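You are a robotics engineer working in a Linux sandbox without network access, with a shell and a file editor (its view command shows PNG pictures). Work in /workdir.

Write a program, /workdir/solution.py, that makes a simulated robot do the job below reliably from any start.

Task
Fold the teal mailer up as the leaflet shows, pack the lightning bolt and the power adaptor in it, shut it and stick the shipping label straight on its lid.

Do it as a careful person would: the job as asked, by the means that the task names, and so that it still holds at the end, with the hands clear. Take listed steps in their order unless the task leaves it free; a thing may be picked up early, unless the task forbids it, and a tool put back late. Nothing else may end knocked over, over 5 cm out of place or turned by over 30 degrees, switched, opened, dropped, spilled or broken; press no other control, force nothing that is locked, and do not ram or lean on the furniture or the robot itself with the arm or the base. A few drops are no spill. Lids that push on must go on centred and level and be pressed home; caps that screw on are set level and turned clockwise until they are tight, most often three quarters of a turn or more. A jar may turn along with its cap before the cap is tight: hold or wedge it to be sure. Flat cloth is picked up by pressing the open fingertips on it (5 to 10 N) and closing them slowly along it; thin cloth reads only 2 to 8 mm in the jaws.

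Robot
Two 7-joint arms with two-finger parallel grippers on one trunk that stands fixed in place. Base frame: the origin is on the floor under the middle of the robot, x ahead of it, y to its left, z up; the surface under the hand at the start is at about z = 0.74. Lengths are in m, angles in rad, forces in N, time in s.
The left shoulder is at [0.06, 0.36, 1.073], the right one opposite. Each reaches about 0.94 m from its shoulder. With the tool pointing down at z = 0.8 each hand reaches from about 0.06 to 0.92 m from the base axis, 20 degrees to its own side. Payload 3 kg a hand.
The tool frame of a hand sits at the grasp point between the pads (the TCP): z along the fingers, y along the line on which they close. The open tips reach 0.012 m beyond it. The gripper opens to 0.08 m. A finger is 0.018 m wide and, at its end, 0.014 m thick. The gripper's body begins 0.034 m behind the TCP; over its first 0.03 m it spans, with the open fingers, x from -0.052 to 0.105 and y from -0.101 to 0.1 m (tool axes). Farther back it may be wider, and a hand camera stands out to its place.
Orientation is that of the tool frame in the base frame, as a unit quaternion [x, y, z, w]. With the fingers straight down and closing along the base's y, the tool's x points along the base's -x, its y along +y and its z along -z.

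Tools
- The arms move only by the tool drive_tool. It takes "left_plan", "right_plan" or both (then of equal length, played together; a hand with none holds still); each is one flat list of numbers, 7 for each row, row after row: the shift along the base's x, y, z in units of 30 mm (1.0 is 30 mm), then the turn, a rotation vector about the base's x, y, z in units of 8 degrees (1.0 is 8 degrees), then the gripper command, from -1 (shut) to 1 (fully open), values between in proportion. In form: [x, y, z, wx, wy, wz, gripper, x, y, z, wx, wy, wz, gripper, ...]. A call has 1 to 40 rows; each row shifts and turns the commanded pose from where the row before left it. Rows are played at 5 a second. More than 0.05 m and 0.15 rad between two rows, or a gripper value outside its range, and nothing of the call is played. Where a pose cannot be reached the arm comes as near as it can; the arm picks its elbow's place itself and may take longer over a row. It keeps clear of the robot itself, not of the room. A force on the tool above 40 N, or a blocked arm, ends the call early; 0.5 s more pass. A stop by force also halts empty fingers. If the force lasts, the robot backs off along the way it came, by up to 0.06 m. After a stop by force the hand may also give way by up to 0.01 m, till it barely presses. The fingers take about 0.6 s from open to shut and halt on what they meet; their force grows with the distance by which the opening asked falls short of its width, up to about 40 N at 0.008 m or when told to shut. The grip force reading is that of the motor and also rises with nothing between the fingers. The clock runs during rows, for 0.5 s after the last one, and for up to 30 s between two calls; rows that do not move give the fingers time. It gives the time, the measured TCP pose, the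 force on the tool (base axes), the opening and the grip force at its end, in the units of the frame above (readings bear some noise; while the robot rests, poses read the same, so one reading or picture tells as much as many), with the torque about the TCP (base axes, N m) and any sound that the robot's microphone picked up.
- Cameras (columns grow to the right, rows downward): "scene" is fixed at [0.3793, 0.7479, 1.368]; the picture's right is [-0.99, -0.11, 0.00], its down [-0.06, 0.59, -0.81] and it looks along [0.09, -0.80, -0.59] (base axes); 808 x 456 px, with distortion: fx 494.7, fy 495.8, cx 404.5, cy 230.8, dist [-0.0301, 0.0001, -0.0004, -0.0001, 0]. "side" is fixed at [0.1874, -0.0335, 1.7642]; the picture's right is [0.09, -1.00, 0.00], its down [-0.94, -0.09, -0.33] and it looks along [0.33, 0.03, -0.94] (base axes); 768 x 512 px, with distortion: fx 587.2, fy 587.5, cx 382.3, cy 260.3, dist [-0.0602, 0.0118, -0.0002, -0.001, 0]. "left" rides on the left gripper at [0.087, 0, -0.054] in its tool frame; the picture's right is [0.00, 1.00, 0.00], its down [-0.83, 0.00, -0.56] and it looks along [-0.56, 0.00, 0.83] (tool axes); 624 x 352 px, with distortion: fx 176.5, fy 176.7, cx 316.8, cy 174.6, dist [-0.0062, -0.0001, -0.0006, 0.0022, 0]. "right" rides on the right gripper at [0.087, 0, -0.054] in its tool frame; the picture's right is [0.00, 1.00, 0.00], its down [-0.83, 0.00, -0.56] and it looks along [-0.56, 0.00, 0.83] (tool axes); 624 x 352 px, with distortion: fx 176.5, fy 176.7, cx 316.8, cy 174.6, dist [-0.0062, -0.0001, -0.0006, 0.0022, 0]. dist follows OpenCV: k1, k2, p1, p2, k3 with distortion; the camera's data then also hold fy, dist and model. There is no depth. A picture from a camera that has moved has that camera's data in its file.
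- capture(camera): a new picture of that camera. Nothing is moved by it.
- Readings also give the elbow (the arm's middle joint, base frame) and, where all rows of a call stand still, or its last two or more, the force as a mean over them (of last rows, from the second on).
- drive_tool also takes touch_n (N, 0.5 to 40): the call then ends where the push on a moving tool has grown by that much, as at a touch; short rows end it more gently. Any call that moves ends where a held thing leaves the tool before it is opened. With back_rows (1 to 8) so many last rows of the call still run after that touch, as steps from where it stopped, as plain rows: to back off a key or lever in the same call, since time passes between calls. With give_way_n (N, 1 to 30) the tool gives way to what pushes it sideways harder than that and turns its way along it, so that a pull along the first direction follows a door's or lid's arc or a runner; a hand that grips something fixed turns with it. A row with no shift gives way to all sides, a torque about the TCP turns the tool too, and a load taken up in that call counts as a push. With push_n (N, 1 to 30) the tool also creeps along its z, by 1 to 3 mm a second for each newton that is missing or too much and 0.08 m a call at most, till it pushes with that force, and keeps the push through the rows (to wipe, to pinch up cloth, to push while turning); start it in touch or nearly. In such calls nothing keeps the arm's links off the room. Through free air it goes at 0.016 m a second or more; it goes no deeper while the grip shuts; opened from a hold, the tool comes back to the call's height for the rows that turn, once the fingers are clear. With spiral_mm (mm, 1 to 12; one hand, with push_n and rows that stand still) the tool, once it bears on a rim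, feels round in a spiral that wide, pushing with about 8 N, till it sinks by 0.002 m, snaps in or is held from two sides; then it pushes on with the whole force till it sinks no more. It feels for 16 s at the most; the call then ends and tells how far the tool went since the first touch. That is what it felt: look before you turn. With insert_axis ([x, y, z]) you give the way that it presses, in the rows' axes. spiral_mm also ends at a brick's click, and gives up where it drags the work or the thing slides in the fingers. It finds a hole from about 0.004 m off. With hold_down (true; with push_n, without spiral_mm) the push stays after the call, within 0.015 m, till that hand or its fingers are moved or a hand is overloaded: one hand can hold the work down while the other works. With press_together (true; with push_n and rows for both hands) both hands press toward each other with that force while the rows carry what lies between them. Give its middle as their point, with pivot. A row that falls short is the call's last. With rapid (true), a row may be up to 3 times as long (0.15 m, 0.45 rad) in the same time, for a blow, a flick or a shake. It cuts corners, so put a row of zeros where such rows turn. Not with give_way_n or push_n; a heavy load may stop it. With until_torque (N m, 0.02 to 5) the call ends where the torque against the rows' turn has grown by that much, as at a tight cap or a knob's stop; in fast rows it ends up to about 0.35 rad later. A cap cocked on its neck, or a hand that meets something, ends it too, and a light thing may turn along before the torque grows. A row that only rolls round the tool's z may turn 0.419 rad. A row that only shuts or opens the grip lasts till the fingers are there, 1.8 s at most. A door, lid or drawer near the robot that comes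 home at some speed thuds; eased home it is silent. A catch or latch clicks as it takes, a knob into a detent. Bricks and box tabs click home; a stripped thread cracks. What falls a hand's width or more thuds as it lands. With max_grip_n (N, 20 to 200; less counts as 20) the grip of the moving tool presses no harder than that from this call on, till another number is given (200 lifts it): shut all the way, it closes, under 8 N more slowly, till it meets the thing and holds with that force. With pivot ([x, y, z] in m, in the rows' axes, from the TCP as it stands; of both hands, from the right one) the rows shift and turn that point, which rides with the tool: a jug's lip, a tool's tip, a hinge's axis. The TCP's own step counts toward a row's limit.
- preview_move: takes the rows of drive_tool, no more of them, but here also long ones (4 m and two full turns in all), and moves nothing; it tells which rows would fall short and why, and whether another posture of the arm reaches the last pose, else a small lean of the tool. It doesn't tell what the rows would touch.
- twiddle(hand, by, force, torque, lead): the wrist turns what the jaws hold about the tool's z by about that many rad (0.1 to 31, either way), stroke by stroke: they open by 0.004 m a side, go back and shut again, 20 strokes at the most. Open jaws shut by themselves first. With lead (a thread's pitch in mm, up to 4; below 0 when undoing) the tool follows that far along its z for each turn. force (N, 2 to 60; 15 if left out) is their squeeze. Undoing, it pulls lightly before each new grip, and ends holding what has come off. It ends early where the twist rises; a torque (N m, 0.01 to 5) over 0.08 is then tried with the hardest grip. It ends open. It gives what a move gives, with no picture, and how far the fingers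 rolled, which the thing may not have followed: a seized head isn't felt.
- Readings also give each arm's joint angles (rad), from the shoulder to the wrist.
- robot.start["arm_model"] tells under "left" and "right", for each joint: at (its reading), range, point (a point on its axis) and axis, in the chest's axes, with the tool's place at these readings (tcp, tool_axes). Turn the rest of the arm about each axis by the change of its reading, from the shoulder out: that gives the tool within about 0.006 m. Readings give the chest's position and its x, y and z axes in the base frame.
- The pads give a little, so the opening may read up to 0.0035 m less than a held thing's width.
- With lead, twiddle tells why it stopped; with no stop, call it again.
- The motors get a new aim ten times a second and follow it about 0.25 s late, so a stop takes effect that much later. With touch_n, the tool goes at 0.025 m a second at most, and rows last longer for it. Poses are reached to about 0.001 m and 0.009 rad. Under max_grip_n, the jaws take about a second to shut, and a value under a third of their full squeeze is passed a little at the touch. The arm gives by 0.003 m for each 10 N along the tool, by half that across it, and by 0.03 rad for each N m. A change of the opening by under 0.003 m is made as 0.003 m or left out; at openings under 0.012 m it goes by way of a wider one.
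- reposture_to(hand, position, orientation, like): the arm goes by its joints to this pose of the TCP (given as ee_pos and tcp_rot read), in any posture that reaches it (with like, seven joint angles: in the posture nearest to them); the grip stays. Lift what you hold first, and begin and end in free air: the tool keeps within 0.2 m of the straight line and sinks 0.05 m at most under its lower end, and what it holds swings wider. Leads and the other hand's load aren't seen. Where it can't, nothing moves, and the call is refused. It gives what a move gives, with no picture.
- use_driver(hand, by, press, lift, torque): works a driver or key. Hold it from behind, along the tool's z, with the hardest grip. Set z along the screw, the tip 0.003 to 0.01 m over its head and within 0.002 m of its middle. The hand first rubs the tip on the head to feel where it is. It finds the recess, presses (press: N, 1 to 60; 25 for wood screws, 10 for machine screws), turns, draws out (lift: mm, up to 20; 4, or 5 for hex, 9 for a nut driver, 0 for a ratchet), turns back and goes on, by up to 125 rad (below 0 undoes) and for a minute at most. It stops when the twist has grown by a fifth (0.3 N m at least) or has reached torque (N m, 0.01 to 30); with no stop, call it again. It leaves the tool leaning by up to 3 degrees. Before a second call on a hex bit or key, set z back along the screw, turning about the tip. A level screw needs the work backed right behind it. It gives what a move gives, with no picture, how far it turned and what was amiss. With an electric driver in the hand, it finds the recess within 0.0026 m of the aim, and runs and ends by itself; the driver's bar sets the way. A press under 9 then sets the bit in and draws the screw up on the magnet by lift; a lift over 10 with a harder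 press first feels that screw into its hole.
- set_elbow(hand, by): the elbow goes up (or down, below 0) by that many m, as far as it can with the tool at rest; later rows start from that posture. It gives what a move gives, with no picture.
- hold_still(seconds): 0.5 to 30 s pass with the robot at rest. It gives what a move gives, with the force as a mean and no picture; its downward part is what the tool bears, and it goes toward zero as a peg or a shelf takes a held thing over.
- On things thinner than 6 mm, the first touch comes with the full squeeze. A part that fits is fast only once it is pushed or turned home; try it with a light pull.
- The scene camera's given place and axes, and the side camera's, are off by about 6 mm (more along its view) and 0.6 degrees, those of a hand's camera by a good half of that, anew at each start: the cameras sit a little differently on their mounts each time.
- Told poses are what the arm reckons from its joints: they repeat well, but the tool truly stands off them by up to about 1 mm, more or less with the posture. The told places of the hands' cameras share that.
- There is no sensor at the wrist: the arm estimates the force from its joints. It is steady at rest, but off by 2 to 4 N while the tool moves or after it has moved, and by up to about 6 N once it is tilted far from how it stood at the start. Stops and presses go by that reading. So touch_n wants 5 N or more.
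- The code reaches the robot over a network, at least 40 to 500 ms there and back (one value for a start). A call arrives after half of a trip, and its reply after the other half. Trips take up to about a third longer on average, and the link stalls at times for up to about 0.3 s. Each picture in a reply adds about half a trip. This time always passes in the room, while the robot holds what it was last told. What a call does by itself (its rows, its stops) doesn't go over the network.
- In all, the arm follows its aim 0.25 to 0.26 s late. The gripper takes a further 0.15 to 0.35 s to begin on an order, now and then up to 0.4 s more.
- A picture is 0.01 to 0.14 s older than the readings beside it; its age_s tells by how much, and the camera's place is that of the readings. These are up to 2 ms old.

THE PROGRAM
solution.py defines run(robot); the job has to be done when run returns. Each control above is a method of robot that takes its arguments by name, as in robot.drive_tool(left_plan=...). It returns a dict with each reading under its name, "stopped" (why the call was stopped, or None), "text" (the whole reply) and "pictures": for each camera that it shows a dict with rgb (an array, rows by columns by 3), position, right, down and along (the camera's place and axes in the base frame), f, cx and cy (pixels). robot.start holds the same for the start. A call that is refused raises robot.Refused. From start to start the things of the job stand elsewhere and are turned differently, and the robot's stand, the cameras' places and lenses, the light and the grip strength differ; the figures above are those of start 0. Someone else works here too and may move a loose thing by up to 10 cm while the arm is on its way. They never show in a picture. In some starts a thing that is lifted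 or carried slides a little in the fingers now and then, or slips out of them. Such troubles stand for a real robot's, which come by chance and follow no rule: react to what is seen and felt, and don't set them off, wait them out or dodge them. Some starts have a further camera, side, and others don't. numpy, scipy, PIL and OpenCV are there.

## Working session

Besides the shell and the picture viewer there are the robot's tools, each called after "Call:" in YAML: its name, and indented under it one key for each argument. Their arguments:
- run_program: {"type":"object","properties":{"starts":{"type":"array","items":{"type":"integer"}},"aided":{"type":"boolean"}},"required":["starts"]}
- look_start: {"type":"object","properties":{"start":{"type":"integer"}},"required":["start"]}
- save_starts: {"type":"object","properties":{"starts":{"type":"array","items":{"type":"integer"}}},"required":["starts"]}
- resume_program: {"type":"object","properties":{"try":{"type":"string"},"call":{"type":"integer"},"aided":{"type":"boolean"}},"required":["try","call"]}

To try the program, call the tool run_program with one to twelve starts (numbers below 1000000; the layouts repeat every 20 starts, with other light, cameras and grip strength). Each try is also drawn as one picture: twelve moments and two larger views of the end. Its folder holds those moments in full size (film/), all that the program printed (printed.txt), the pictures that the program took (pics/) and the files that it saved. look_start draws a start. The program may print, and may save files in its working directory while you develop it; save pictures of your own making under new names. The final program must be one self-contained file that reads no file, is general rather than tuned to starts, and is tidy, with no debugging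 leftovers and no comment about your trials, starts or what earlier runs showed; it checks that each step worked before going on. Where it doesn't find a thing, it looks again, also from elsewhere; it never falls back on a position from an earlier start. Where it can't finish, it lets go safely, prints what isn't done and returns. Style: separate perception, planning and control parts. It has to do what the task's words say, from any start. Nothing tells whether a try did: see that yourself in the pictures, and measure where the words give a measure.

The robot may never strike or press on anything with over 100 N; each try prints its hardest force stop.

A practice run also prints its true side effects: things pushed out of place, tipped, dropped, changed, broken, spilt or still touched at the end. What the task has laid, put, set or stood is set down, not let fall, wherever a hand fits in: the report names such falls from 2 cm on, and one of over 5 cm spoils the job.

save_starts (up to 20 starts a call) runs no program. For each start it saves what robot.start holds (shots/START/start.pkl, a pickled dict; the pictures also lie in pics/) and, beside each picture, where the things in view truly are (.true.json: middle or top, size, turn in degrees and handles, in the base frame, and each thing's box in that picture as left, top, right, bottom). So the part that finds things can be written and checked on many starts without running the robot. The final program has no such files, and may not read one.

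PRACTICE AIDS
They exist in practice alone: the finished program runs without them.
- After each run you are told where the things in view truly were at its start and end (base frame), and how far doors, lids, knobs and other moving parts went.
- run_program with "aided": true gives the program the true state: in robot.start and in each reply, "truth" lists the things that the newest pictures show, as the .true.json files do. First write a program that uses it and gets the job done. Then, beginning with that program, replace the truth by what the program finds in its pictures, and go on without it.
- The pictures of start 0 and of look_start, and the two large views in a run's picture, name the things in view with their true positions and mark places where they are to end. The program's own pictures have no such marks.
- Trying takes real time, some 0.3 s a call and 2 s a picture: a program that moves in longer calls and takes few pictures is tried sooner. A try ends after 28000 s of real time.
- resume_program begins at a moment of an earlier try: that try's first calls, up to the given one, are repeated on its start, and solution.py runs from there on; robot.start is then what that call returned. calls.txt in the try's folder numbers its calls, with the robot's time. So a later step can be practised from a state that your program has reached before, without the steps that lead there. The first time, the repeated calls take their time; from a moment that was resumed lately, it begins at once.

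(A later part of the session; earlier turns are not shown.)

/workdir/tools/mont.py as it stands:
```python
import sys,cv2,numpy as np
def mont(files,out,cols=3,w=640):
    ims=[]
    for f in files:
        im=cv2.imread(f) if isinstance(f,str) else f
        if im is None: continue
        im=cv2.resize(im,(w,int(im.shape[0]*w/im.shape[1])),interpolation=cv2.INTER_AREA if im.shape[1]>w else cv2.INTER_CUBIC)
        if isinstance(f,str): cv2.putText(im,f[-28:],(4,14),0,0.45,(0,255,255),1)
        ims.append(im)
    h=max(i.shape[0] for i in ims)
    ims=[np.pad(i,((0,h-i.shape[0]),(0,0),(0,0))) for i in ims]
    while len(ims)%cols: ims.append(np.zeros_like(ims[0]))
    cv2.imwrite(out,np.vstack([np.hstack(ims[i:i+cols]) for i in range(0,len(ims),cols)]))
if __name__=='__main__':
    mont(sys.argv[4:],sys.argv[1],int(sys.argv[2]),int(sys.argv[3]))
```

```bash
cd /workdir && cat src/dev.py src/s0.py src/s2.py src/s3.py
```

```text
np.set_printoptions(precision=1, suppress=True, linewidth=200)
class Dev:
    def __init__(s, arms): s.a=arms; s.T={}; s.box=None; s.J=False; s.take(arms.reply)
    def take(s, r):
        if 'truth' in r: s.T={t['name'].replace('teal mailer ',''):t for t in r['truth']}
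    def cap(s,*cams):
        for c in cams: s.take(s.a.robot.capture(camera=c))
    def place(s, cam='side'):
        s.cap(cam); m=s.T['teal mailer']; s.box=Place([m['centre'][0]*1000,m['centre'][1]*1000,740],m['yaw']); return s.box
    def where(s,*ns): print({n:s.box.local(np.array(s.T[n]['centre'])*1000).round() for n in ns if n in s.T})
    def ang(s,n): return s.T[n]['now']
    def rep(s, name, *hands):
        s.take(s.a.reply); m=s.T.get('teal mailer'); out=f"{s.a.reply['clock']:.0f} {name}:"
        for h in hands:
            p=s.a.measured(h); out+=f" {h[0]}{s.box.local(p.pos) if s.box else p.pos} w{p.width:.1f} F{s.a.force(h)@(s.box.axes if s.box else np.eye(3))}"+(f" J{np.array(s.a.reply[h+'_joint angles'])}" if s.J else '')
        if m: out+=f" box{(s.box.local(np.array(m['centre'])*1000) if s.box else np.array(m['centre'])*1000).round()} {m['yaw']:.0f}/{m['tilt']}"
        out+=''.join(' <'+l[:90]+'>' for l in s.a.reply['text'].split('\n') if 'sound' in l or 'click' in l or 'heard' in l or 'microphone' in l)
        print(out,' '.join(f"{''.join(w[0] for w in n.split())}={t['now']:.0f}" for n,t in sorted(s.T.items()) if 'now' in t and abs(t['now'])>1.5))

def run(robot):
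    LOG=[]; raw=robot.drive_tool
    class Spy:
        def __getattr__(s,n):
            f=getattr(robot,n)
            if not callable(f) or n in('capture','preview_move'): return f
            def g(**k):
                r=f(**k); LOG.append((n,k,{x:v for x,v in r.items() if x not in('pictures','truth')})); return r
            return g
    LOG.append(('start',{},{x:v for x,v in robot.start.items() if x not in('pictures','truth')}))
    a=Arms(Spy()); d=Dev(a)
    try: main(a,d)
    except Trouble as e:
        print('TROUBLE',e); print(why(a.reply)); d.rep('trouble','left','right')
    finally:
        import pickle; pickle.dump(LOG,open('log.pkl','wb'))


def why(r):
    return ' | '.join(l for l in r['text'].split('\n') if not l.startswith(('left_','right_','chest','clock')) or 'joint' in l)[:900]

PRESS = 9.0   # a hand told this far into the table presses with about 20 N


def raise_front(arms, box, side, d):
    lifter, holder = HAND[side], HAND[-side]
    frame = box.mirrored(side)
    lean = toward(100, 24)
    nail = np.array([-HALF_FINGER, 0, TIP])

    def hold(z, pull=0.0):
        return frame.pose((0, 46 - pull, z), 100, lean, 40, corner(100, lean, -UP))

    def lift(y, z):
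        return frame.pose((28, y, z), -90, tip=nail)

    def tip():
        return frame.local(arms.measured(lifter).pos) + attitude(-90) @ nail

    def felt(hand):
        return (arms.force(hand) @ frame.axes)[1]

    def bite(edge):
        """Squeezes the sheet between the lifter and the holder's pull, then drags its edge up."""
        y, z, pull = edge + 2.5, floor - 0.2, 4.0
        paths = {lifter: [15.0, lift(edge - 5, 12), lift(edge - 5, 4), 1.0, lift(edge - 5, z), 0.8, lift(y, z)],
                 holder: [3.0, hold(floor + CARD + 1), 1.0, hold(floor + CARD - PRESS, pull)]}
        for _ in range(6):
            if arms.move(paths, step=0.8):
                d.rep('STOP', lifter, holder)
                return False, tip()[1]
            d.rep('in', lifter, holder)
            if -felt(lifter) > 10.5:
                break
            y += np.clip((12.5 + felt(lifter)) / 2, 0.8, 3.0)
            pull += np.clip((7 - felt(holder)) / 3, 0, 2)
            paths = {lifter: [lift(y, z)], holder: [hold(floor + CARD - PRESS, pull)]}
        edge = tip()[1] + 1.0
        stopped = arms.move({lifter: [lift(y + WALL * (1 - cos(t)), z + WALL * sin(t)) for t in range(4, 49, 4)]})
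        d.rep('top', lifter, holder)
        return not stopped and -felt(lifter) > 4.5, edge

    edge = -HALF_DEPTH - WALL
    arms.go_both({holder: [hold(120), hold(8)], lifter: [lift(-95, 120), lift(-95, 7)]})
    arms.touch(lifter, -9 * UP)
    floor = tip()[2] - CARD
    arms.go(lifter, lift(-95, 12), lift(edge - 5, 12))
    for _ in range(6):
        lifted, edge = bite(edge)
        arms.go(lifter, lift(edge - 5, tip()[2] + 2), step=15)
        if lifted:
            break

    def behind(angle):
        back = np.clip((angle - 20) / 2, 0, 25)
        slope = max(angle, 90 - back)
        y = edge + WALL * (1 - cos(angle)) + 10 * cos(slope) - MID * sin(angle)
        return frame.pose((28, y, MID + WALL * sin(angle) - 10 * sin(slope)), -90, (0, -back), tip=nail)

    arms.go(lifter, lift(edge - 5, 8), *[behind(angle) for angle in range(15, 136, 6)], step=15)
    d.rep('over', lifter, holder)
    arms.go(lifter, *[behind(angle) for angle in range(125, 54, -10)])
    arms.go_both({lifter: [shifted(arms.told[lifter], frame.axes @ (0, -20, 90))], holder: [hold(10), hold(140)]})
    d.rep('free', lifter, holder)


def wall_pinch(frame, x, angle, width, radius=48.0, lift=0.0):
    """The jaws astride the front wall, which stands at `angle`."""
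    point = (x, -HALF_DEPTH - radius * cos(angle), MID + radius * sin(angle) + lift)
    return frame.pose(point, 0, (0, angle - 90), width, tip=(0, 0, 0))


def park(hand):
    return Pose(np.array([380.0, -SIDE[hand] * 330.0, 1000.0]), attitude(-SIDE[hand] * 90), 0.0)

CARRY = 190.0    # how high the sheet's floor hangs while it is carried
SLOPE = -16.0    # and how it slopes
HANGING = 34.0   # the front crease's angle under the sheet's weight


def wing_pinch(frame, angle, width, out=0.0):
    """The jaws on a lid wing from the side, with the sheet hanging level and its back crease at `angle`."""
    point = on_panel({"back": angle}, "lid", 116 + out, 193)
    return frame.pose(point, 270 + angle, (90, 0), width, tip=(0, 0, 0))


def start_back(arms, box, d):
    frame = box.mirrored(-1)
    arms.go("left", shifted(wing_pinch(frame, 0, 80, 70), 60 * UP), wing_pinch(frame, 0, 80, 45))
    arms.go("left", wing_pinch(frame, 0, 80), step=15)
    print(arms.grip("left", 0)); d.rep('wing', 'left', 'right')
    arms.go("left", *[wing_pinch(frame, angle, 0) for angle in range(5, 126, 5)])
    d.rep('125', 'left', 'right')
    arms.go("left", *[wing_pinch(frame, angle, 0) for angle in range(120, 54, -5)])
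    arms.grip("left", 50)
    arms.go("left", wing_pinch(frame, 55, 50, 60))
    d.cap('side'); d.rep('let go', 'left', 'right')


def flap_hold(frame, z):
    return frame.pose((203, 0, z), 0, width=80)


def wall_push(frame, x, way, angle, lean, radius=48.0):
    """The shut fingertips on the outside of the back (way 1) or front (way -1) wall, which stands at `angle`."""
    off = MID + HALF_FINGER * abs(sin(angle + lean))
    y = HALF_DEPTH + radius * cos(angle) + off * sin(angle)
    return frame.pose((x, way * y, MID + radius * sin(angle) - off * cos(angle)), way * 90, (0, way * lean))


def overfold_walls(arms, box, d):
    left = box.mirrored(-1)
    arms.go_both({"left": [shifted(arms.told["left"], left.axes @ (60, 0, 30)), flap_hold(left, 150)],
                  "right": [20.0, wall_pinch(box, 60, 55, 0, lift=30), 8.0, wall_pinch(box, 60, 68, 0, lift=1)]})
    arms.go("left", flap_hold(left, 8), 2.0, flap_hold(left, CARD + 1))
    arms.hold_down("left")
    d.rep('held', 'left', 'right')
    arms.grip("right", 30)

    def rear(y, z, lean, x=30):
        return box.pose((x, y, z), 90, (0, lean))

    arms.go("right", wall_pinch(box, 60, 68, 30, radius=130), box.pose((160, -60, 200), 30)); d.rep('out','right')
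    arms.go("right", rear(265, 200, 0, 190), rear(262, 150, 0, 40), rear(250, 90, 5), rear(205, 55, 20), rear(160, 50, 30))
    d.cap('scene'); d.rep('behind', 'left', 'right')
    arms.go("right", rear(80, 50, 30), *[wall_push(box, 30, 1, t, np.interp(t, (90, 130), (30, 15))) for t in range(90, 166, 5)], step=12)
    d.cap('scene'); d.rep('over', 'left', 'right')
    arms.go("right", *[wall_push(box, 30, 1, t, np.interp(t, (90, 130), (30, 15))) for t in range(160, 89, -10)],
            rear(130, 55, 25), rear(160, 120, 0), rear(160, 270, 0))
    d.rep('free', 'right')
    arms.go("right", box.pose((60, -110, 270), -90), box.pose((28, -110, 120), -90), box.pose((28, -110, 46), -90))
    arms.go("right", *[wall_push(box, 28, -1, t, 0) for t in range(90, 166, 5)], step=15)
    d.rep('over', 'left', 'right')
    arms.go("right", *[wall_push(box, 28, -1, t, 0) for t in range(160, 79, -10)], box.pose((28, -110, 120), -90))
    d.cap('scene'); d.rep('free', 'left', 'right')

HELD = 85.0   # the front wall's angle in the holding hand


def wall_hold(frame, width, radius=52.0, roll=0.0, edge=141.0):
    """The jaws astride the front wall near its -x end, with the box tipped by `roll` about the line x = -edge."""
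    edge = np.array([-edge, 0, 0])
    point = np.array([-64, -HALF_DEPTH - radius * cos(HELD), MID + radius * sin(HELD)])
    tipped = spin([0, -roll, 0])
    rot = tipped @ spin([90 - HELD, 0, 0]) @ attitude(180, (-26, 0))
    return frame.pose(edge + tipped @ (point - edge), *heading_and_lean(rot), width, tip=(0, 0, 0))


def ear_push(frame, way, angle, heading, lean, wall=HELD, reach=40.0, z=38.0, width=80.0):
    """A fingertip on the outside of the back (way 1) or front (way -1) ear, which stands at `angle`."""
    outward = np.array([sin(angle), way * cos(angle), 0])
    along = np.array([cos(angle), -way * sin(angle), 0])
    hinge = np.array([EAR_X, way * (HALF_DEPTH + z * cos(wall)), z])
    facing = np.clip(-4 * outward @ attitude(heading, lean), -1, 1)
    tip = np.array([facing[0] * HALF_FINGER, way * (width + FINGER) / 2 + facing[1] * FINGER / 2, TIP])
    return frame.pose(hinge + reach * along + MID * outward, heading, lean, width, tip)


def back_ear_push(frame, angle, fixed):
    """The hand rolls and leans to get past the lid's wing. The ear pulls its wall in and then out, unless that is `fixed`."""
    keys = np.array([(0, -18, 37, -14, 84, 43), (15, -25, 36, -20, 90, 43), (30, -55, 26, -28, 93, 43),
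                     (50, -75, 20, -30, 94, 43), (70, -90, 12, -29, 92, 43), (90, -100, 8, -26, 84, 42),
                     (115, -102, 2, -19, 74, 33), (150, -102, 0, -10, 64, 35)])
    heading, lean_x, lean_y, wall, reach = (np.interp(angle, keys[:, 0], column) for column in keys.T[1:])
    if not fixed:
        return ear_push(frame, 1, angle, heading, (lean_x, lean_y), wall, reach, z=36.0)
    lean_y = min(lean_y, -25) if angle > 50 else lean_y
    return ear_push(frame, 1, angle, heading, (lean_x, lean_y), 88, min(reach, 40), np.interp(angle, (50, 90), (36, 41)))


def back_ear_pinch(frame, wall, width, lift=0.0):
    point = on_panel({"back": wall, "right back ear": 90}, "right back ear", EAR_X + 40, HALF_DEPTH + 44)
    return frame.pose(point + lift * UP, -90, (0, 70 - wall), width, tip=(0, 0, 0))


def fold_ears(arms, frame, fixed, d):
    hand = HAND[frame.side]
    out = frame.axes @ (1, 0, 0)

    def front(angle):
        return ear_push(frame, -1, angle, 0, (0, 0), 88 if fixed else HELD)

    def back(angle):
        return back_ear_push(frame, angle, fixed)

    arms.go(hand, shifted(front(-18), 90 * UP), front(-18), 15.0, *map(front, range(-10, 147, 12)))
    arms.wait(3); d.rep('dwell', hand)
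    start = shifted(back(0), frame.axes @ (3, 14, 0))
    arms.go(hand, *map(front, range(130, 69, -20)), frame.pose((175, -60, 110), 0, width=80),
            shifted(start, 50 * out + 50 * UP), shifted(start, 25 * out), start, 15.0, *map(back, range(0, 151, 10)))
    arms.wait(3); d.cap(hand); d.rep('dwell', hand)
    arms.go(hand, *map(back, range(135, 74, -15)), shifted(back(75), 40 * UP + 10 * out))
    if fixed:
        arms.go(hand, frame.pose((220, -20, 130), -90))
    else:
        arms.go(hand, back_ear_pinch(frame, 68, 40, 45), back_ear_pinch(frame, 68, 40))
        print(arms.grip(hand, 0))
        arms.go(hand, *[back_ear_pinch(frame, wall, 0) for wall in range(72, 97, 3)])
        arms.grip(hand, 30)
        arms.go(hand, back_ear_pinch(frame, 86, 30), back_ear_pinch(frame, 86, 30, 50),
                shifted(back_ear_pinch(frame, 80, 0, 70), 120 * out))
    d.cap('side'); d.rep('free', hand)


def roll_side(arms, frame, edge, d):
    worker, holder = HAND[frame.side], HAND[-frame.side]

    def ramp(x, z, heading, lean):
        return frame.pose((x, -8, z), heading, (lean, 0), 0, corner(heading, (lean, 0), (-1, 0, 0)))

    def astride(x, z, lean, width):
        """By the end of the outer finger's pad."""
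        return frame.pose((x, np.interp(lean, (8, 26), (4, -8)), z), -90, (lean, 0), width, (0, -width / 2, TIP))

    def rep(name):
        d.cap(worker); d.rep(name, worker)

    tipping = [wall_hold(frame, 0, roll=angle, edge=edge) for angle in np.linspace(0, 17 if edge > 100 else 20, 7)]
    arms.go_both({holder: tipping, worker: [ramp(270, 140, 0, 35)]})
    arms.go(worker, ramp(240, 60, 0, 35), ramp(190, 48, 0, 35), step=20); rep('under')
    arms.go(holder, *tipping[::-1])
    arms.go(worker, ramp(175, 70, 0, 33), ramp(160, 91, -30, 30), ramp(139, 103, -70, 25), ramp(119, 106, -90, 25),
            ramp(97, 99, -90, 30), step=10); rep('A2')
    keys = ((161, 62, 30, 60), (161, 62, 30, 60), (142, 48, 35, 60), (133, 38, 35, 60), (112, 48, 26, 48), (94, 50, 16, 46),
            (94, 32, 12, 40), (94, 27, 8, 26), (95, 27, 4, 17))
    ready = astride(97, 24.5, 0, 15)
    arms.go(worker, *[astride(*key) for key in keys], ready, ready, step=5, loose=True); rep('rolled')
    arms.clicks = 0
    for width in (8.4, 8.0, 8.8, 7.6, 8.4, 9.2):
        arms.press(worker, 22, 18, width); d.rep(width, worker)
        arms.press(worker, 22, 8, 15); d.rep('open', worker)
        if arms.clicks:
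            break
        arms.let_up(worker, 11)
        arms.go(worker, ready, step=2, loose=True)
    arms.press(worker, 27, 8, 22); d.rep('home', worker)
    arms.let_up(worker, 20)
    arms.go(worker, astride(105, 110, 0, 30)); rep('done')


def take_front_wall(arms, frame, d):
    holder = HAND[-frame.side]
    there = wall_hold(frame, 36)
    above = shifted(there, -90 * there.rot[:, 2])
    arms.fly(holder, shifted(above, 60 * UP), arms.ELBOW_OUT)
    arms.go(holder, above, 20.0, there)
    print(arms.grip(holder, 0)); d.rep('holding', holder)


def leave_front_wall(arms, frame):
    holder = HAND[-frame.side]
    arms.grip(holder, 30)
    there = arms.told[holder]
    arms.go(holder, shifted(there, -60 * there.rot[:, 2]), shifted(there, frame.axes @ (-130, 0, 150)))
```

```bash
cd /workdir && cat src/s4.py src/x4.py src/x2.py
```

```text
Item = namedtuple("Item", "name heading width height grip_z spot turn")
BOLT = Item("lightning bolt", -153.0, 38.0, 17.0, 6.0, (-20.0, 2.0), 45.0)
ADAPTOR = Item("power adaptor", 180.0, 38.0, 22.0, 10.0, (40.0, -5.0), 90.0)


def item_grasp(item, place, z, width):
    return place.pose((0, 0, z), item.heading, toward(item.heading, 6), width)


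def pack(arms, box, item, place, d):
    hand = "left"
    if abs(wrap(place.yaw + item.heading - 140)) > 90:
        place = Place(place.origin, place.yaw + 180)
    arms.go(hand, item_grasp(item, place, 120, 70), item_grasp(item, place, 40, 70), 15.0, item_grasp(item, place, item.grip_z, 70))
    print(arms.grip(hand, 0))
    goal = Place(box.point((*item.spot, 0)), box.yaw + item.turn)
    forward = box.axes @ (0, -25, 0)
    arms.go(hand, 20.0, item_grasp(item, place, 40, 0), 45.0, item_grasp(item, place, 130, 0))
    arms.wait(1); d.rep('weigh', hand)
    arms.go(hand, shifted(item_grasp(item, goal, 130, 0), box.axes @ (-150, -70, 0)), shifted(item_grasp(item, goal, 130, 0), 2 * forward),
            20.0, shifted(item_grasp(item, goal, 90, 0), forward), item_grasp(item, goal, 80, 0), 10.0, item_grasp(item, goal, 24.5, 0))
    d.rep('low', hand)
    arms.grip(hand, item.width + 7)
    arms.go(hand, item_grasp(item, goal, 80, item.width + 7), shifted(item_grasp(item, goal, 130, 70), 2 * forward),
            shifted(item_grasp(item, goal, 130, 70), box.axes @ (-150, -70, 0)))
    d.cap('side'); d.rep('packed', hand); d.where(item.name); print(d.T[item.name]['yaw'] - box.yaw)


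STANDING = 89.0   # the back wall, once the sides hold it
CAUGHT = 125.0    # the lid's angle to the floor at which the side walls have caught its wings


def lid_angles(lid, **more):
    return {"back": STANDING, "lid": lid - STANDING, **{name.replace("_", " "): angle for name, angle in more.items()}}


def wing_grasp(frame, wing, heading, width, lid=90.0, back_off=0.0):
    """The tip of the outer finger's pad on the outside of a lid wing."""
    point = on_panel(lid_angles(lid, right_wing=wing), "right wing", WING_X + 23, 190, -MID - back_off)
    return frame.pose(point, heading, toward(heading, 35), width, (-HALF_FINGER, -max(width, CARD) / 2, TIP))


def fold_wings(arms, box, d):
    frames = {hand: box.mirrored(side) for side, hand in HAND.items()}

    def both(path, **options):
        arms.go_both({hand: path(frame) for hand, frame in frames.items()}, **options)

    def around(frame):
        return wing_grasp(frame, 0, 0, 60, back_off=28.5)

    both(lambda f: [shifted(around(f), f.axes @ (110, 0, 60))])
    both(lambda f: [20.0, around(f)])
    both(lambda f: [opened(around(f), 0)] * 2); d.rep('pinched', 'left', 'right')
    for hand, frame in frames.items():
        arms.go(hand, *[wing_grasp(frame, angle, -angle, 0) for angle in range(6, 79, 6)]); d.cap('scene'); d.rep('turned', 'left', 'right')
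        keys = ((78, -76, 14), (80, -68, 26), (84, -55, 40), (90, -35, 50), (94, -10, 50))
        arms.go(hand, *[wing_grasp(frame, *key) for key in keys], turn=5, loose=True)
        d.cap('scene'); d.rep('in', 'left', 'right')
    both(lambda f: [wing_grasp(f, 96, -10, 50, lid) for lid in np.linspace(90, CAUGHT + 3, 14)], loose=True)
    d.cap('scene'); d.rep('down', 'left', 'right')
    both(lambda f: [wing_grasp(f, 90, -10, 50, CAUGHT, 40), shifted(wing_grasp(f, 90, -10, 50, CAUGHT, 140), 80 * UP)], loose=True)
    d.cap('side'); d.rep('caught', 'left', 'right')


def tuck_pinch(frame, lid, tuck, width, out=0.0):
    """The jaws on the tuck flap, from the side."""
    point = on_panel(lid_angles(lid, tuck=tuck), "tuck", 70 + out, 267)
    return frame.pose(point, 90 + lid + tuck, (90, 0), width, tip=(0, 0, 0))


def bend_tuck(arms, frame, d):
    hand = HAND[frame.side]
    arms.go(hand, shifted(tuck_pinch(frame, CAUGHT, 0, 80, 110), 30 * UP), tuck_pinch(frame, CAUGHT, 0, 80, 45),
            15.0, tuck_pinch(frame, CAUGHT, 0, 80))
    print(arms.grip(hand, 0)); d.rep('tuck', hand)
    arms.go(hand, *[tuck_pinch(frame, CAUGHT, angle, 0) for angle in range(5, 81, 5)])
    arms.wait(3); d.cap('scene'); d.rep('bent', hand)
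    arms.go(hand, *[tuck_pinch(frame, CAUGHT, angle, 0) for angle in range(75, 49, -5)])
    arms.grip(hand, 24)
    arms.go(hand, tuck_pinch(frame, CAUGHT, 50, 24, 50), shifted(tuck_pinch(frame, CAUGHT, 50, 24, 110), 90 * UP))
    d.cap('side'); d.rep('free', hand)


def corner_grasp(frame, lid, tuck, reach=34.0, off=0.0):
    """The jaws across the crease between lid and tuck flap, with the ends of their pads `reach` from it."""
    angles = lid_angles(lid, tuck=tuck)
    on_lid = on_panel(angles, "lid", 0, 229.1 - reach, -MID - off)
    on_tuck = on_panel(angles, "tuck", 0, 229.1 + reach, -MID - off)
    return frame.pose((on_lid + on_tuck) / 2, 0, (0, 180 - lid - tuck / 2), np.linalg.norm(on_lid - on_tuck))


def shut_lid(arms, frame, d):
    hand = HAND[frame.side]
    first = corner_grasp(frame, CAUGHT, 45, off=12)
    arms.go(hand, shifted(first, frame.axes @ (120, 0, 90)), shifted(first, 70 * UP), first)
    for keys in ([(CAUGHT, t) for t in range(45, 81, 5)], [(CAUGHT, t) for t in range(85, 113, 3)],
                 [(lid, 113) for lid in range(128, 147, 3)], [(lid, 113) for lid in range(148, 159, 2)]):
        arms.go(hand, *[corner_grasp(frame, *key) for key in keys], loose=True); d.cap('scene'); d.rep(keys[-1], hand)

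    def on_lid(lid, lean, width):
        point = on_panel(lid_angles(lid), "lid", 0, 229.1 - 30, -MID)
        return frame.pose(point, 0, (0, lean), width, (0, -width / 2, TIP))

    arms.go(hand, on_lid(158, -34, 60), on_lid(162, -28, 80), on_lid(170, -14, 80), on_lid(176, 0, 80), step=5, loose=True)
    d.cap('scene'); d.rep('down', hand)
    arms.press(hand, 10, 12); d.rep('pressed', hand)
    arms.let_up(hand, 30); arms.go(hand, shifted(arms.told[hand], frame.axes @ (150, 0, 100))); arms.wait(3)
    d.cap('side'); d.rep('shut', hand)

def main(a,d):
    box=d.place()
    fold_wings(a,box,d)
    a.go('right',park('right'))
    box=d.place(); d.J=True
    bend_tuck(a,box.mirrored(-1),d)
    box=d.place()
    shut_lid(a,box.mirrored(-1),d)

def main(a,d):
    B=d.place(); d.J=True
    raise_front(a,B,1,d)
    a.go('left',park('left')); B=d.place(); d.rep('seen')
    h='right'; w=d.ang('front wall')
    a.go(h,shifted(a.told[h],150*UP))
    a.USUAL_JOINTS=[0.0,0.7,0.9,2.6,-1.85,0.9,0.65]
    a.fly(h,wall_pinch(B,60,w,40,130,lift=100)); d.rep('flown',h)
    a.go(h,wall_pinch(B,60,w,40,130),wall_pinch(B,60,w,40)); d.cap(h)
    print(a.grip(h,0)); d.rep('pinched',h)
    a.go(h,wall_pinch(B,60,w,0,lift=15),wall_pinch(B,60,w-15,0,lift=50),step=8,turn=4); d.rep('lifted',h)
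    G=Place([410,0,740],-90); H=Place([420,0,740+CARRY],-90,pitch=SLOPE); d.box=H
    a.go('right',wall_pinch(H,60,HANGING,0),step=20,turn=4); d.cap('scene'); d.rep('carried','right')
    start_back(a,H,d); d.box=G
    overfold_walls(a,G,d)
```

Call:
resume_program:
  try: "050_start16"
  call: 196
  aided: true

```text
start 16: the program ran to its end; ended at 603 s after 29 calls; force stops 1, the hardest at 40 N; side effects: order box flap is still touched; picture: runs/051_start16/film.png
truly, at the start (base frame, m): teal mailer middle [0.423, 0.002, 0.741], turned -82.0 degrees; lightning bolt middle [0.537, 0.267, 0.748], turned -145.0 degrees; teal mailer inside top [0.427, 0.002, 0.743], turned -82.0 degrees; power adaptor middle [0.549, 0.404, 0.751], turned 160.0 degrees; shipping label middle [0.602, -0.355, 0.815], turned -65.0 degrees; label feeder middle [0.637, -0.339, 0.777], turned -65.0 degrees; teal mailer left lid wing middle [0.582, 0.13, 0.741], turned to 0.0 degrees (shut 90.0, open 0.0); teal mailer right back ear middle [0.525, -0.1, 0.741], turned to 0.0 degrees (shut 90.0, open 0.0); teal mailer right inner wall middle [0.45, -0.191, 0.741], turned to 0.0 degrees (shut 90.0, open 0.0); teal mailer right wall top middle [0.445, -0.157, 0.741], turned to 0.0 degrees (shut 90.0, open 0.0); teal mailer left back ear middle [0.493, 0.127, 0.741], turned to 0.0 degrees (shut 90.0, open 0.0); teal mailer right lid wing middle [0.611, -0.079, 0.741], turned to 0.0 degrees (shut 90.0, open 0.0); teal mailer right outer wall middle [0.44, -0.122, 0.741], turned to -0.0 degrees (shut 90.0, open 0.0); teal mailer left inner wall middle [0.397, 0.194, 0.741], turned to 0.0 degrees (shut 90.0, open 0.0); pink neon reel middle [0.875, 0.38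, 0.758], turned 12.0 degrees; teal mailer left wall top middle [0.401, 0.16, 0.741], turned to 0.0 degrees (shut 90.0, open 0.0)
truly, at the end (base frame, m): teal mailer middle [0.387, -0.063, 0.741], turned -125.0 degrees; lightning bolt middle [0.404, -0.04, 0.751], turned -81.0 degrees; teal mailer inside top [0.391, -0.065, 0.743], turned -125.0 degrees; power adaptor middle [0.368, -0.087, 0.754], turned 145.0 degrees; shipping label middle [0.602, -0.355, 0.815], turned -65.0 degrees; teal mailer tuck flap middle [0.421, -0.087, 0.941], turned to 0.8 degrees (shut 90.0, open 0.0); teal mailer left lid wing middle [0.467, -0.003, 0.857], turned to 57.2 degrees (shut 90.0, open 0.0); teal mailer lid middle [0.429, -0.092, 0.859], turned to 5.8 degrees (shut 90.0, open 0.0); teal mailer left wall top middle [0.439, 0.011, 0.805], turned to 86.7 degrees (shut 90.0, open 0.0); teal mailer left front ear middle [0.413, 0.029, 0.772], turned to 89.5 degrees (shut 90.0, open 0.0); teal mailer left inner wall middle [0.437, 0.008, 0.774], turned to 92.6 degrees (shut 90.0, open 0.0); teal mailer right lid wing middle [0.359, -0.164, 0.858], turned to 43.2 degrees (shut 90.0, open 0.0); teal mailer left outer wall middle [0.441, 0.014, 0.773], turned to 89.6 degrees (shut 90.0, open 0.0); teal mailer front wall middle [0.341, -0.03, 0.773], turned to 89.4 degrees (shut 90.0, open 0.0); teal mailer right wall top middle [0.336, -0.137, 0.805], turned to 89.4 degrees (shut 90.0, open 0.0); teal mailer back wall middle [0.434, -0.095, 0.773], turned to 90.2 degrees (shut 90.0, open 0.0)
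truly, parts that move: teal mailer left lid wing turns from 90 (shut) to 0 (open) degrees: 0 at the start, -0.4 to 101.6 on the way, 57.2 at the end; teal mailer right back ear turns from 90 (shut) to 0 (open) degrees: 0 at the start, 0 to 90.1 on the way, 89.5 at the end; teal mailer right inner wall turns from 90 (shut) to 0 (open) degrees: 0 at the start, -0.2 to 112.1 on the way, 89.9 at the end; teal mailer right wall top turns from 90 (shut) to 0 (open) degrees: 0 at the start, -0.4 to 98.1 on the way, 89.4 at the end; teal mailer left back ear turns from 90 (shut) to 0 (open) degrees: 0 at the start, 0 to 89.5 on the way, 89.5 at the end; teal mailer right lid wing turns from 90 (shut) to 0 (open) degrees: 0 at the start, -0.4 to 77.5 on the way, 43.2 at the end; teal mailer right outer wall turns from 90 (shut) to 0 (open) degrees: -0 at the start, -2.3 to 90.4 on the way, 89.6 at the end; teal mailer left inner wall turns from 90 (shut) to 0 (open) degrees: 0 at the start, 0 to 92.6 on the way, 92.6 at the end
w2.6 F[1.1 1.7 2.3] r[ 89.7  21.7 140.1] w2.6 F[-0.4  1.   1.6] box[0. 0. 2.] -90/0 lbe=90 lwt=87 rbe=90 rfe=90 riw=90 rlw=78 row=90 rwt=90
552 in: l[-119.5   57.2  140.1] w2.6 F[0.6 1.7 2.5] r[ 91.6   6.6 139.5] w50.7 F[ 2.7 -0.3  0.8] box[ -9. -11.   2.] -98/0 lbe=90 llw=8 low=90 lwt=87 rbe=90 riw=90 rlw=44 row=90 rwt=89
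557 turned: l[-89.2  20.9 140. ] w2.6 F[-1.5 -0.8  0.8] r[ 91.6   6.9 139.4] w50.7 F[ 1.2 -1.3 -0.4] box[ -9. -10.   2.] -98/0 lbe=90 liw=92 llw=86 low=90 lwt=87 rbe=90 riw=90 rlw=44 row=90 rwt=89
562 in: l[-92.1   6.5 140.2] w48.1 F[-1.4  1.1  1. ] r[ 91.8   6.8 139.6] w50.7 F[ 3.7 -0.1  1.8] box[ -5. -10.   1.] -97/0 lbe=90 liw=92 llw=94 low=90 lwt=87 l=4 rbe=90 riw=90 rlw=43 row=90 rwt=89
567 down: l[-90.8 -31.8 110.8] w48.1 F[0.1 1.1 0.8] r[ 91.1 -31.3 111.5] w51.0 F[ 1.2 -0.8  5.4] box[-10. -29.   1.] -105/0 lbe=90 lfe=90 liw=92 llw=102 low=90 lwt=87 rbe=90 riw=90 rlw=48 row=90 rwt=89
569 caught: l[-233.2  -29.6  194.5] w51.2 F[1.7 1.8 2. ] r[233.1 -29.4 193.4] w50.7 F[ 0.6 -0.   1.4] box[ -9. -29.   1.] -105/0 lbe=90 lfe=90 liw=92 llw=58 low=90 lwt=87 rbe=90 riw=90 rlw=43 row=90 rwt=89
0.0
581 tuck: l[-69.7 -28.1 185.7] w0.0 F[-1.6  3.   5.8] J[ 1.   0.4 -0.8  2.6  1.6  1.8 -0.3] box[0. 0. 1.] -105/0 bw=91 fw=89 lbe=90 lfe=90 liw=92 llw=58 low=90 lwt=87 l=6 rlw=43
589 bent: l[-69.4 -40.9 139. ] w0.0 F[-0.8  3.6  5.7] J[ 1.   0.6 -0.7  2.6  1.7  1.9 -1.8] box[0. 0. 1.] -105/0 bw=91 fw=89 lbe=90 lfe=90 liw=92 llw=58 low=90 lwt=87 l=6 rwt=89
596 free: l[-179.5  -44.2  247.6] w23.9 F[-0.9  2.6  5.2] J[ 0.9  0.2 -1.   2.6  1.3  1.9 -1.1] box[0. 0. 1.] -105/0 bw=91 fw=89 lbe=90 lfe=90 liw=92 llw=58 low=90 lwt=87 l=6 rlw=43
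TROUBLE a move was stopped: stopped in row 23 (left hand): the force on the tool passed its limit at 40 N (the readings are from after the stop); th
left_joint angles: [1.288, 0.255, -0.586, 2.018, 0.356, 1.438, -1.285] | right_joint angles: [0.236, -0.642, -0.155, 2.862, -0.112, 0.92, -1.391] | left joints allow a turn about the tool's z of: [2.443, -3.84] | stops so far: 4, the hardest at 40 N | stopped in row 23 (left hand): the force on the tool passed its limit at 40 N (the readings are from after the stop); the commanded pose is now the measured one
603 trouble: l[ -0.4   1.5 231.9] w73.1 F[-0.1  0.2  3.4] J[ 1.3  0.3 -0.6  2.   0.4  1.4 -1.3] r[324.3  80.2 260.2] w0.0 F[-2.4 -0.6  0.1] J[ 0.2 -0.6 -0.2  2.9 -0.1  0.9 -1.4] box[64. 18.  1.] -125/0 fw=89 lbe=90 lfe=90 liw=93 llw=57 low=90 lwt=87 l=6 rlw=43 rwt=89
```

```bash
cd /workdir && cat runs/051_start16/printed.txt | cut -c1-260 | head -8; ls runs/051_start16/pics runs/051_start16/film; cat runs/051_start16/calls.txt | tail -32 | cut -c1-150
```

```text
543 pinched: l[-119.3   57.   140. ] w2.6 F[1.1 0.3 2.1] r[118.9  57.7 139.5] w2.6 F[ 0.7 -0.9  0.7] box[0. 0. 1.] -90/0 lbe=90 liw=92 low=90 lwt=87 rbe=90 riw=90 row=90 rwt=90
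547 turned: l[-119.4   57.5  140.1] w2.6 F[1.1 1.7 2.3] r[ 89.7  21.7 140.1] w2.6 F[-0.4  1.   1.6] box[0. 0. 2.] -90/0 lbe=90 lwt=87 rbe=90 rfe=90 riw=90 rlw=78 row=90 rwt=90
552 in: l[-119.5   57.2  140.1] w2.6 F[0.6 1.7 2.5] r[ 91.6   6.6 139.5] w50.7 F[ 2.7 -0.3  0.8] box[ -9. -11.   2.] -98/0 lbe=90 llw=8 low=90 lwt=87 rbe=90 riw=90 rlw=44 row=90 rwt=89
557 turned: l[-89.2  20.9 140. ] w2.6 F[-1.5 -0.8  0.8] r[ 91.6   6.9 139.4] w50.7 F[ 1.2 -1.3 -0.4] box[ -9. -10.   2.] -98/0 lbe=90 liw=92 llw=86 low=90 lwt=87 rbe=90 riw=90 rlw=44 row=90 rwt=89
562 in: l[-92.1   6.5 140.2] w48.1 F[-1.4  1.1  1. ] r[ 91.8   6.8 139.6] w50.7 F[ 3.7 -0.1  1.8] box[ -5. -10.   1.] -97/0 lbe=90 liw=92 llw=94 low=90 lwt=87 l=4 rbe=90 riw=90 rlw=43 row=90 rwt=89
567 down: l[-90.8 -31.8 110.8] w48.1 F[0.1 1.1 0.8] r[ 91.1 -31.3 111.5] w51.0 F[ 1.2 -0.8  5.4] box[-10. -29.   1.] -105/0 lbe=90 lfe=90 liw=92 llw=102 low=90 lwt=87 rbe=90 riw=90 rlw=48 row=90 rwt=89
569 caught: l[-233.2  -29.6  194.5] w51.2 F[1.7 1.8 2. ] r[233.1 -29.4 193.4] w50.7 F[ 0.6 -0.   1.4] box[ -9. -29.   1.] -105/0 lbe=90 lfe=90 liw=92 llw=58 low=90 lwt=87 rbe=90 riw=90 rlw=43 row=90 rwt=89
0.0
runs/051_start16/film:
00_411s.png
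01_435s.png
02_459s.png
03_486s.png
04_513s.png
05_541s.png
06_553s.png
07_557s.png
08_563s.png
09_567s.png
10_590s.png
11_603s.png

runs/051_start16/pics:
248_side.json
248_side.png
249_side.json
249_side.png
255_scene.json
255_scene.png
257_scene.json
257_scene.png
259_scene.json
259_scene.png
261_scene.json
261_scene.png
263_scene.json
263_scene.png
265_side.json
265_side.png
267_side.json
267_side.png
272_scene.json
272_scene.png
276_side.json
276_side.png
277_side.json
277_side.png
194 530.6 s drive_tool
195 533.2 s drive_tool
196 533.8 s capture
197 534.5 s capture
198 538.4 s drive_tool
199 540.8 s drive_tool
200 543.2 s drive_tool
201 547.0 s drive_tool
202 547.5 s capture
203 552.4 s drive_tool
204 552.9 s capture
205 556.8 s drive_tool
206 557.3 s capture
207 562.2 s drive_tool
208 562.7 s capture
209 566.8 s drive_tool
210 567.3 s capture
211 569.4 s drive_tool
212 569.8 s capture
213 572.2 s drive_tool
214 572.7 s capture
215 578.6 s drive_tool
216 580.8 s drive_tool
217 585.0 s drive_tool
218 589.0 s hold_still
219 589.5 s capture
220 592.0 s drive_tool
221 593.7 s drive_tool
222 595.8 s drive_tool
223 596.2 s capture
224 596.9 s capture
225 602.7 s drive_tool
```

View /workdir/runs/051_start16/film.png

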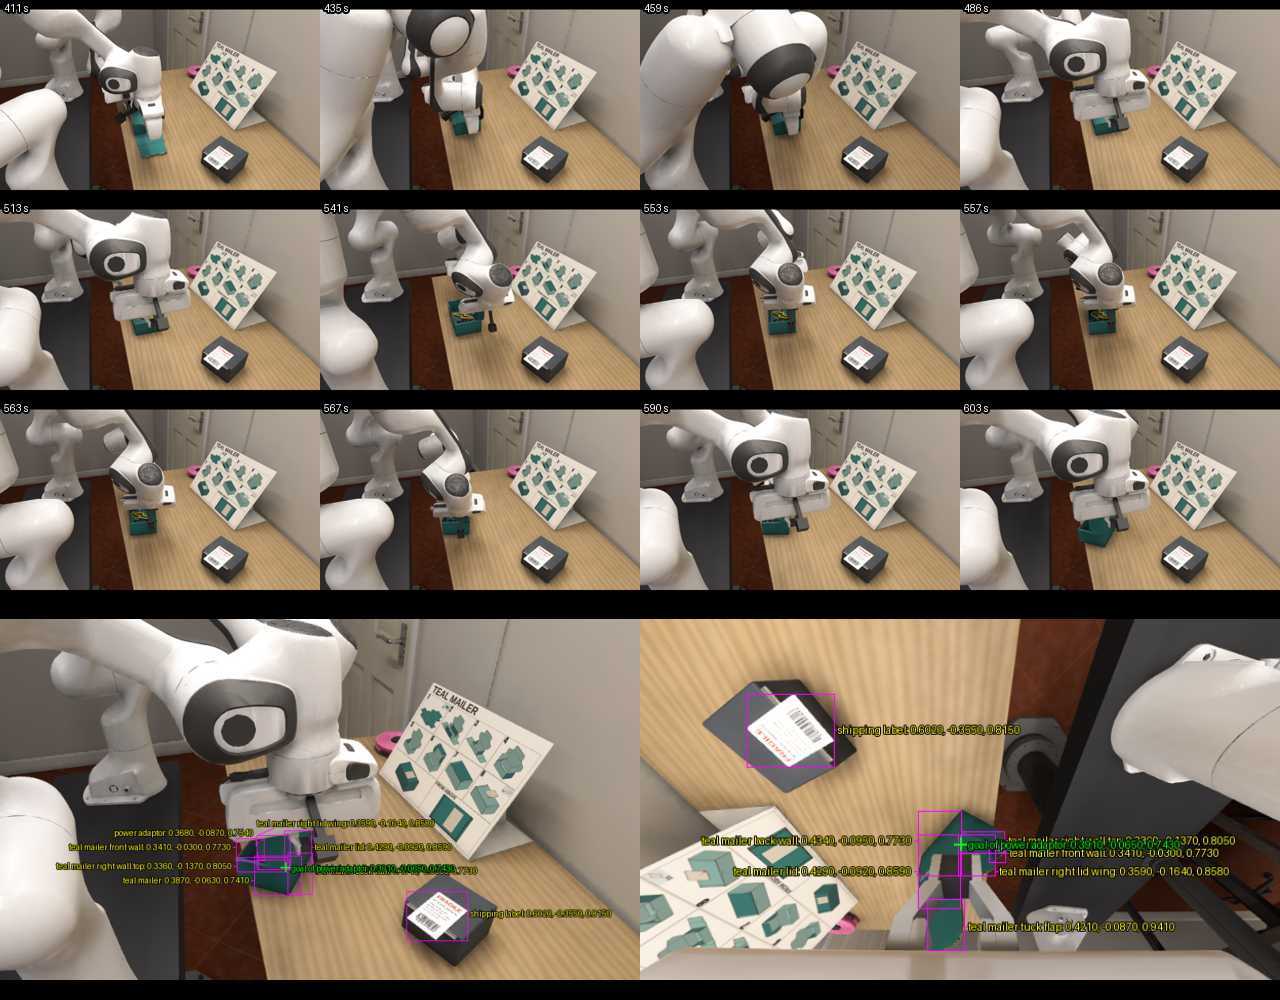

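```bash
cd /workdir && python3 tools/mont.py view/m.png 2 808 runs/051_start16/pics/255_scene.png runs/051_start16/pics/257_scene.png runs/051_start16/pics/261_scene.png runs/051_start16/pics/263_scene.png runs/051_start16/pics/248_side.png runs/051_start16/pics/265_side.png; cat tools/chk.py | head -120
```

```text
import sys,numpy as np,cv2
from scipy.spatial import cKDTree
exec(open('/workdir/src/geo.py').read()); exec(open('/workdir/src/card.py').read())
def boxpts(lo,hi,s=5):
    g=[np.linspace(a,b,max(2,int(np.ceil((b-a)/s))+1)) for a,b in zip(lo,hi)]
    P=np.stack(np.meshgrid(*g,indexing='ij'),-1).reshape(-1,3)
    return P[((P==lo)|(P==hi)).any(1)]
def handparts(w):
    f=np.vstack([boxpts((-8.7,w/2,-5),(8.7,w/2+14,12.2),3),boxpts((-10.5,w/2+1,-34),(10.5,w/2+24,-8),4)]); 
    t=np.radians(np.arange(0,360,10)); cyl=np.array([[45*np.cos(a),45*np.sin(a),z] for a in t for z in np.arange(-105,-290,-8)])
    return {'finger':np.vstack([f,f*[1,-1,1]]),'body':np.vstack([boxpts((-20,-101,-50),(20,101,-34)),boxpts((-32,-101,-100),(32,101,-55))]),
      'block':boxpts((-52,-18,-80),(-30,18,-44)),'cam':np.vstack([boxpts((75,-18,-84),(110,18,-47)),boxpts((30,-8,-84),(75,8,-68))]),
      'link':np.vstack([cyl,boxpts((-25,-90,-155),(25,90,-115),8)])}
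def cloud(p): return {k:v@p.rot.T+p.pos for k,v in handparts(p.width).items()}
def panel_dist(P,name,placed):
    rot,sh=placed[name]; Q=(P-sh)@rot; poly=np.array(PANELS[name].outline,float)
    a=poly; b=np.roll(poly,-1,0); e=b-a; q=Q[:,None,:2]-a
    t=np.clip((q*e).sum(-1)/(e*e).sum(-1),0,1); d=np.linalg.norm(q-t[...,None]*e,axis=-1).min(1)
    y=Q[:,1:2]; x=Q[:,0:1]
    with np.errstate(all='ignore'): ins=(((a[:,1]>y)!=(b[:,1]>y))&(x<a[:,0]+(y-a[:,1])*e[:,0]/e[:,1])).sum(1)%2==1
    d[ins]=0
    return np.hypot(d,Q[:,2]-MID)-MID
def check(label,poses,angles,lim=12,shift=(0,0,0)):
    placed={k:(r,s+np.array(shift)) for k,(r,s) in fold(angles).items()}; C=[cloud(p) for p in poses]; out=[]
    for i,c in enumerate(C):
        for k,P in c.items():
            if P[:,2].min()<lim and k!='finger': out.append(f'{i}{k}/table {P[:,2].min():.0f}')
            for n in PANELS:
                d=panel_dist(P,n,placed).min()
                if d<(lim if k!='finger' else 4): out.append(f'{i}{k}/{n} {d:.0f}')
    if len(C)==2:
        best=min((cKDTree(P).query(Q)[0].min(),k,l) for k,P in C[0].items() for l,Q in C[1].items())
        out.append(f'HH {best[1]}-{best[2]} {best[0]:.0f}')
    print(label,'; '.join(out))
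def draw(views,path='/workdir/view/m.png',cols=3,az=-60,el=25,sc=1.0):
    ims=[]
    for poses,angles in views:
        row=[]
        for A,E in ((az,el),):
            r=np.array([-sin(A),cos(A),0]); f=-np.array([cos(A)*cos(E),sin(A)*cos(E),sin(E)]); u=np.cross(r,f)
            im=np.full((420,520,3),255,np.uint8); pr=lambda P:np.stack([260+sc*P@r,330-sc*P@u],-1).astype(np.int32)
            for n,(rot,sh) in fold(angles).items():
                P=np.array([[x,y,MID] for x,y in PANELS[n].outline])@rot.T+sh; cv2.polylines(im,[pr(P)],True,(130,130,0),2)
            for p,col in zip(poses,((0,0,220),(220,0,0))):
                for P in cloud(p).values():
                    for q in pr(P): 
                        if 0<=q[0]<520 and 0<=q[1]<420: im[q[1],q[0]]=col
            ims.append(im)
    while len(ims)%cols: ims.append(ims[0]*0)
    cv2.imwrite(path,np.vstack([np.hstack(ims[i:i+cols]) for i in range(0,len(ims),cols)]))
O=Place([0,0,0],0); M=O.mirrored(-1)
_HP={}
def clear(p,angles,names=None,skip=(),others=(),detail=False):
    """smallest clearance of the hand (fingers only against panels not in skip)"""
    w=round(p.width)
    if w not in _HP:
        hp=handparts(w); _HP[w]={k:v[::3] if k!='finger' else v[::5] for k,v in hp.items()}
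    placed=fold(angles); best=(99,'')
    for k,v in _HP[w].items():
        P=v@p.rot.T+p.pos
        if k!='finger': best=min(best,(P[:,2].min()-3,k+'/table'))
        for n in names or PANELS:
            if k=='finger' and n in skip: continue
            best=min(best,(panel_dist(P,n,placed).min(),k+'/'+n))
        for T in others: best=min(best,(T.query(P)[0].min()-25,k+'/hand'))
    return best if detail else best[0]
def tree(p): return cKDTree(np.vstack(list(cloud(p).values())))
```

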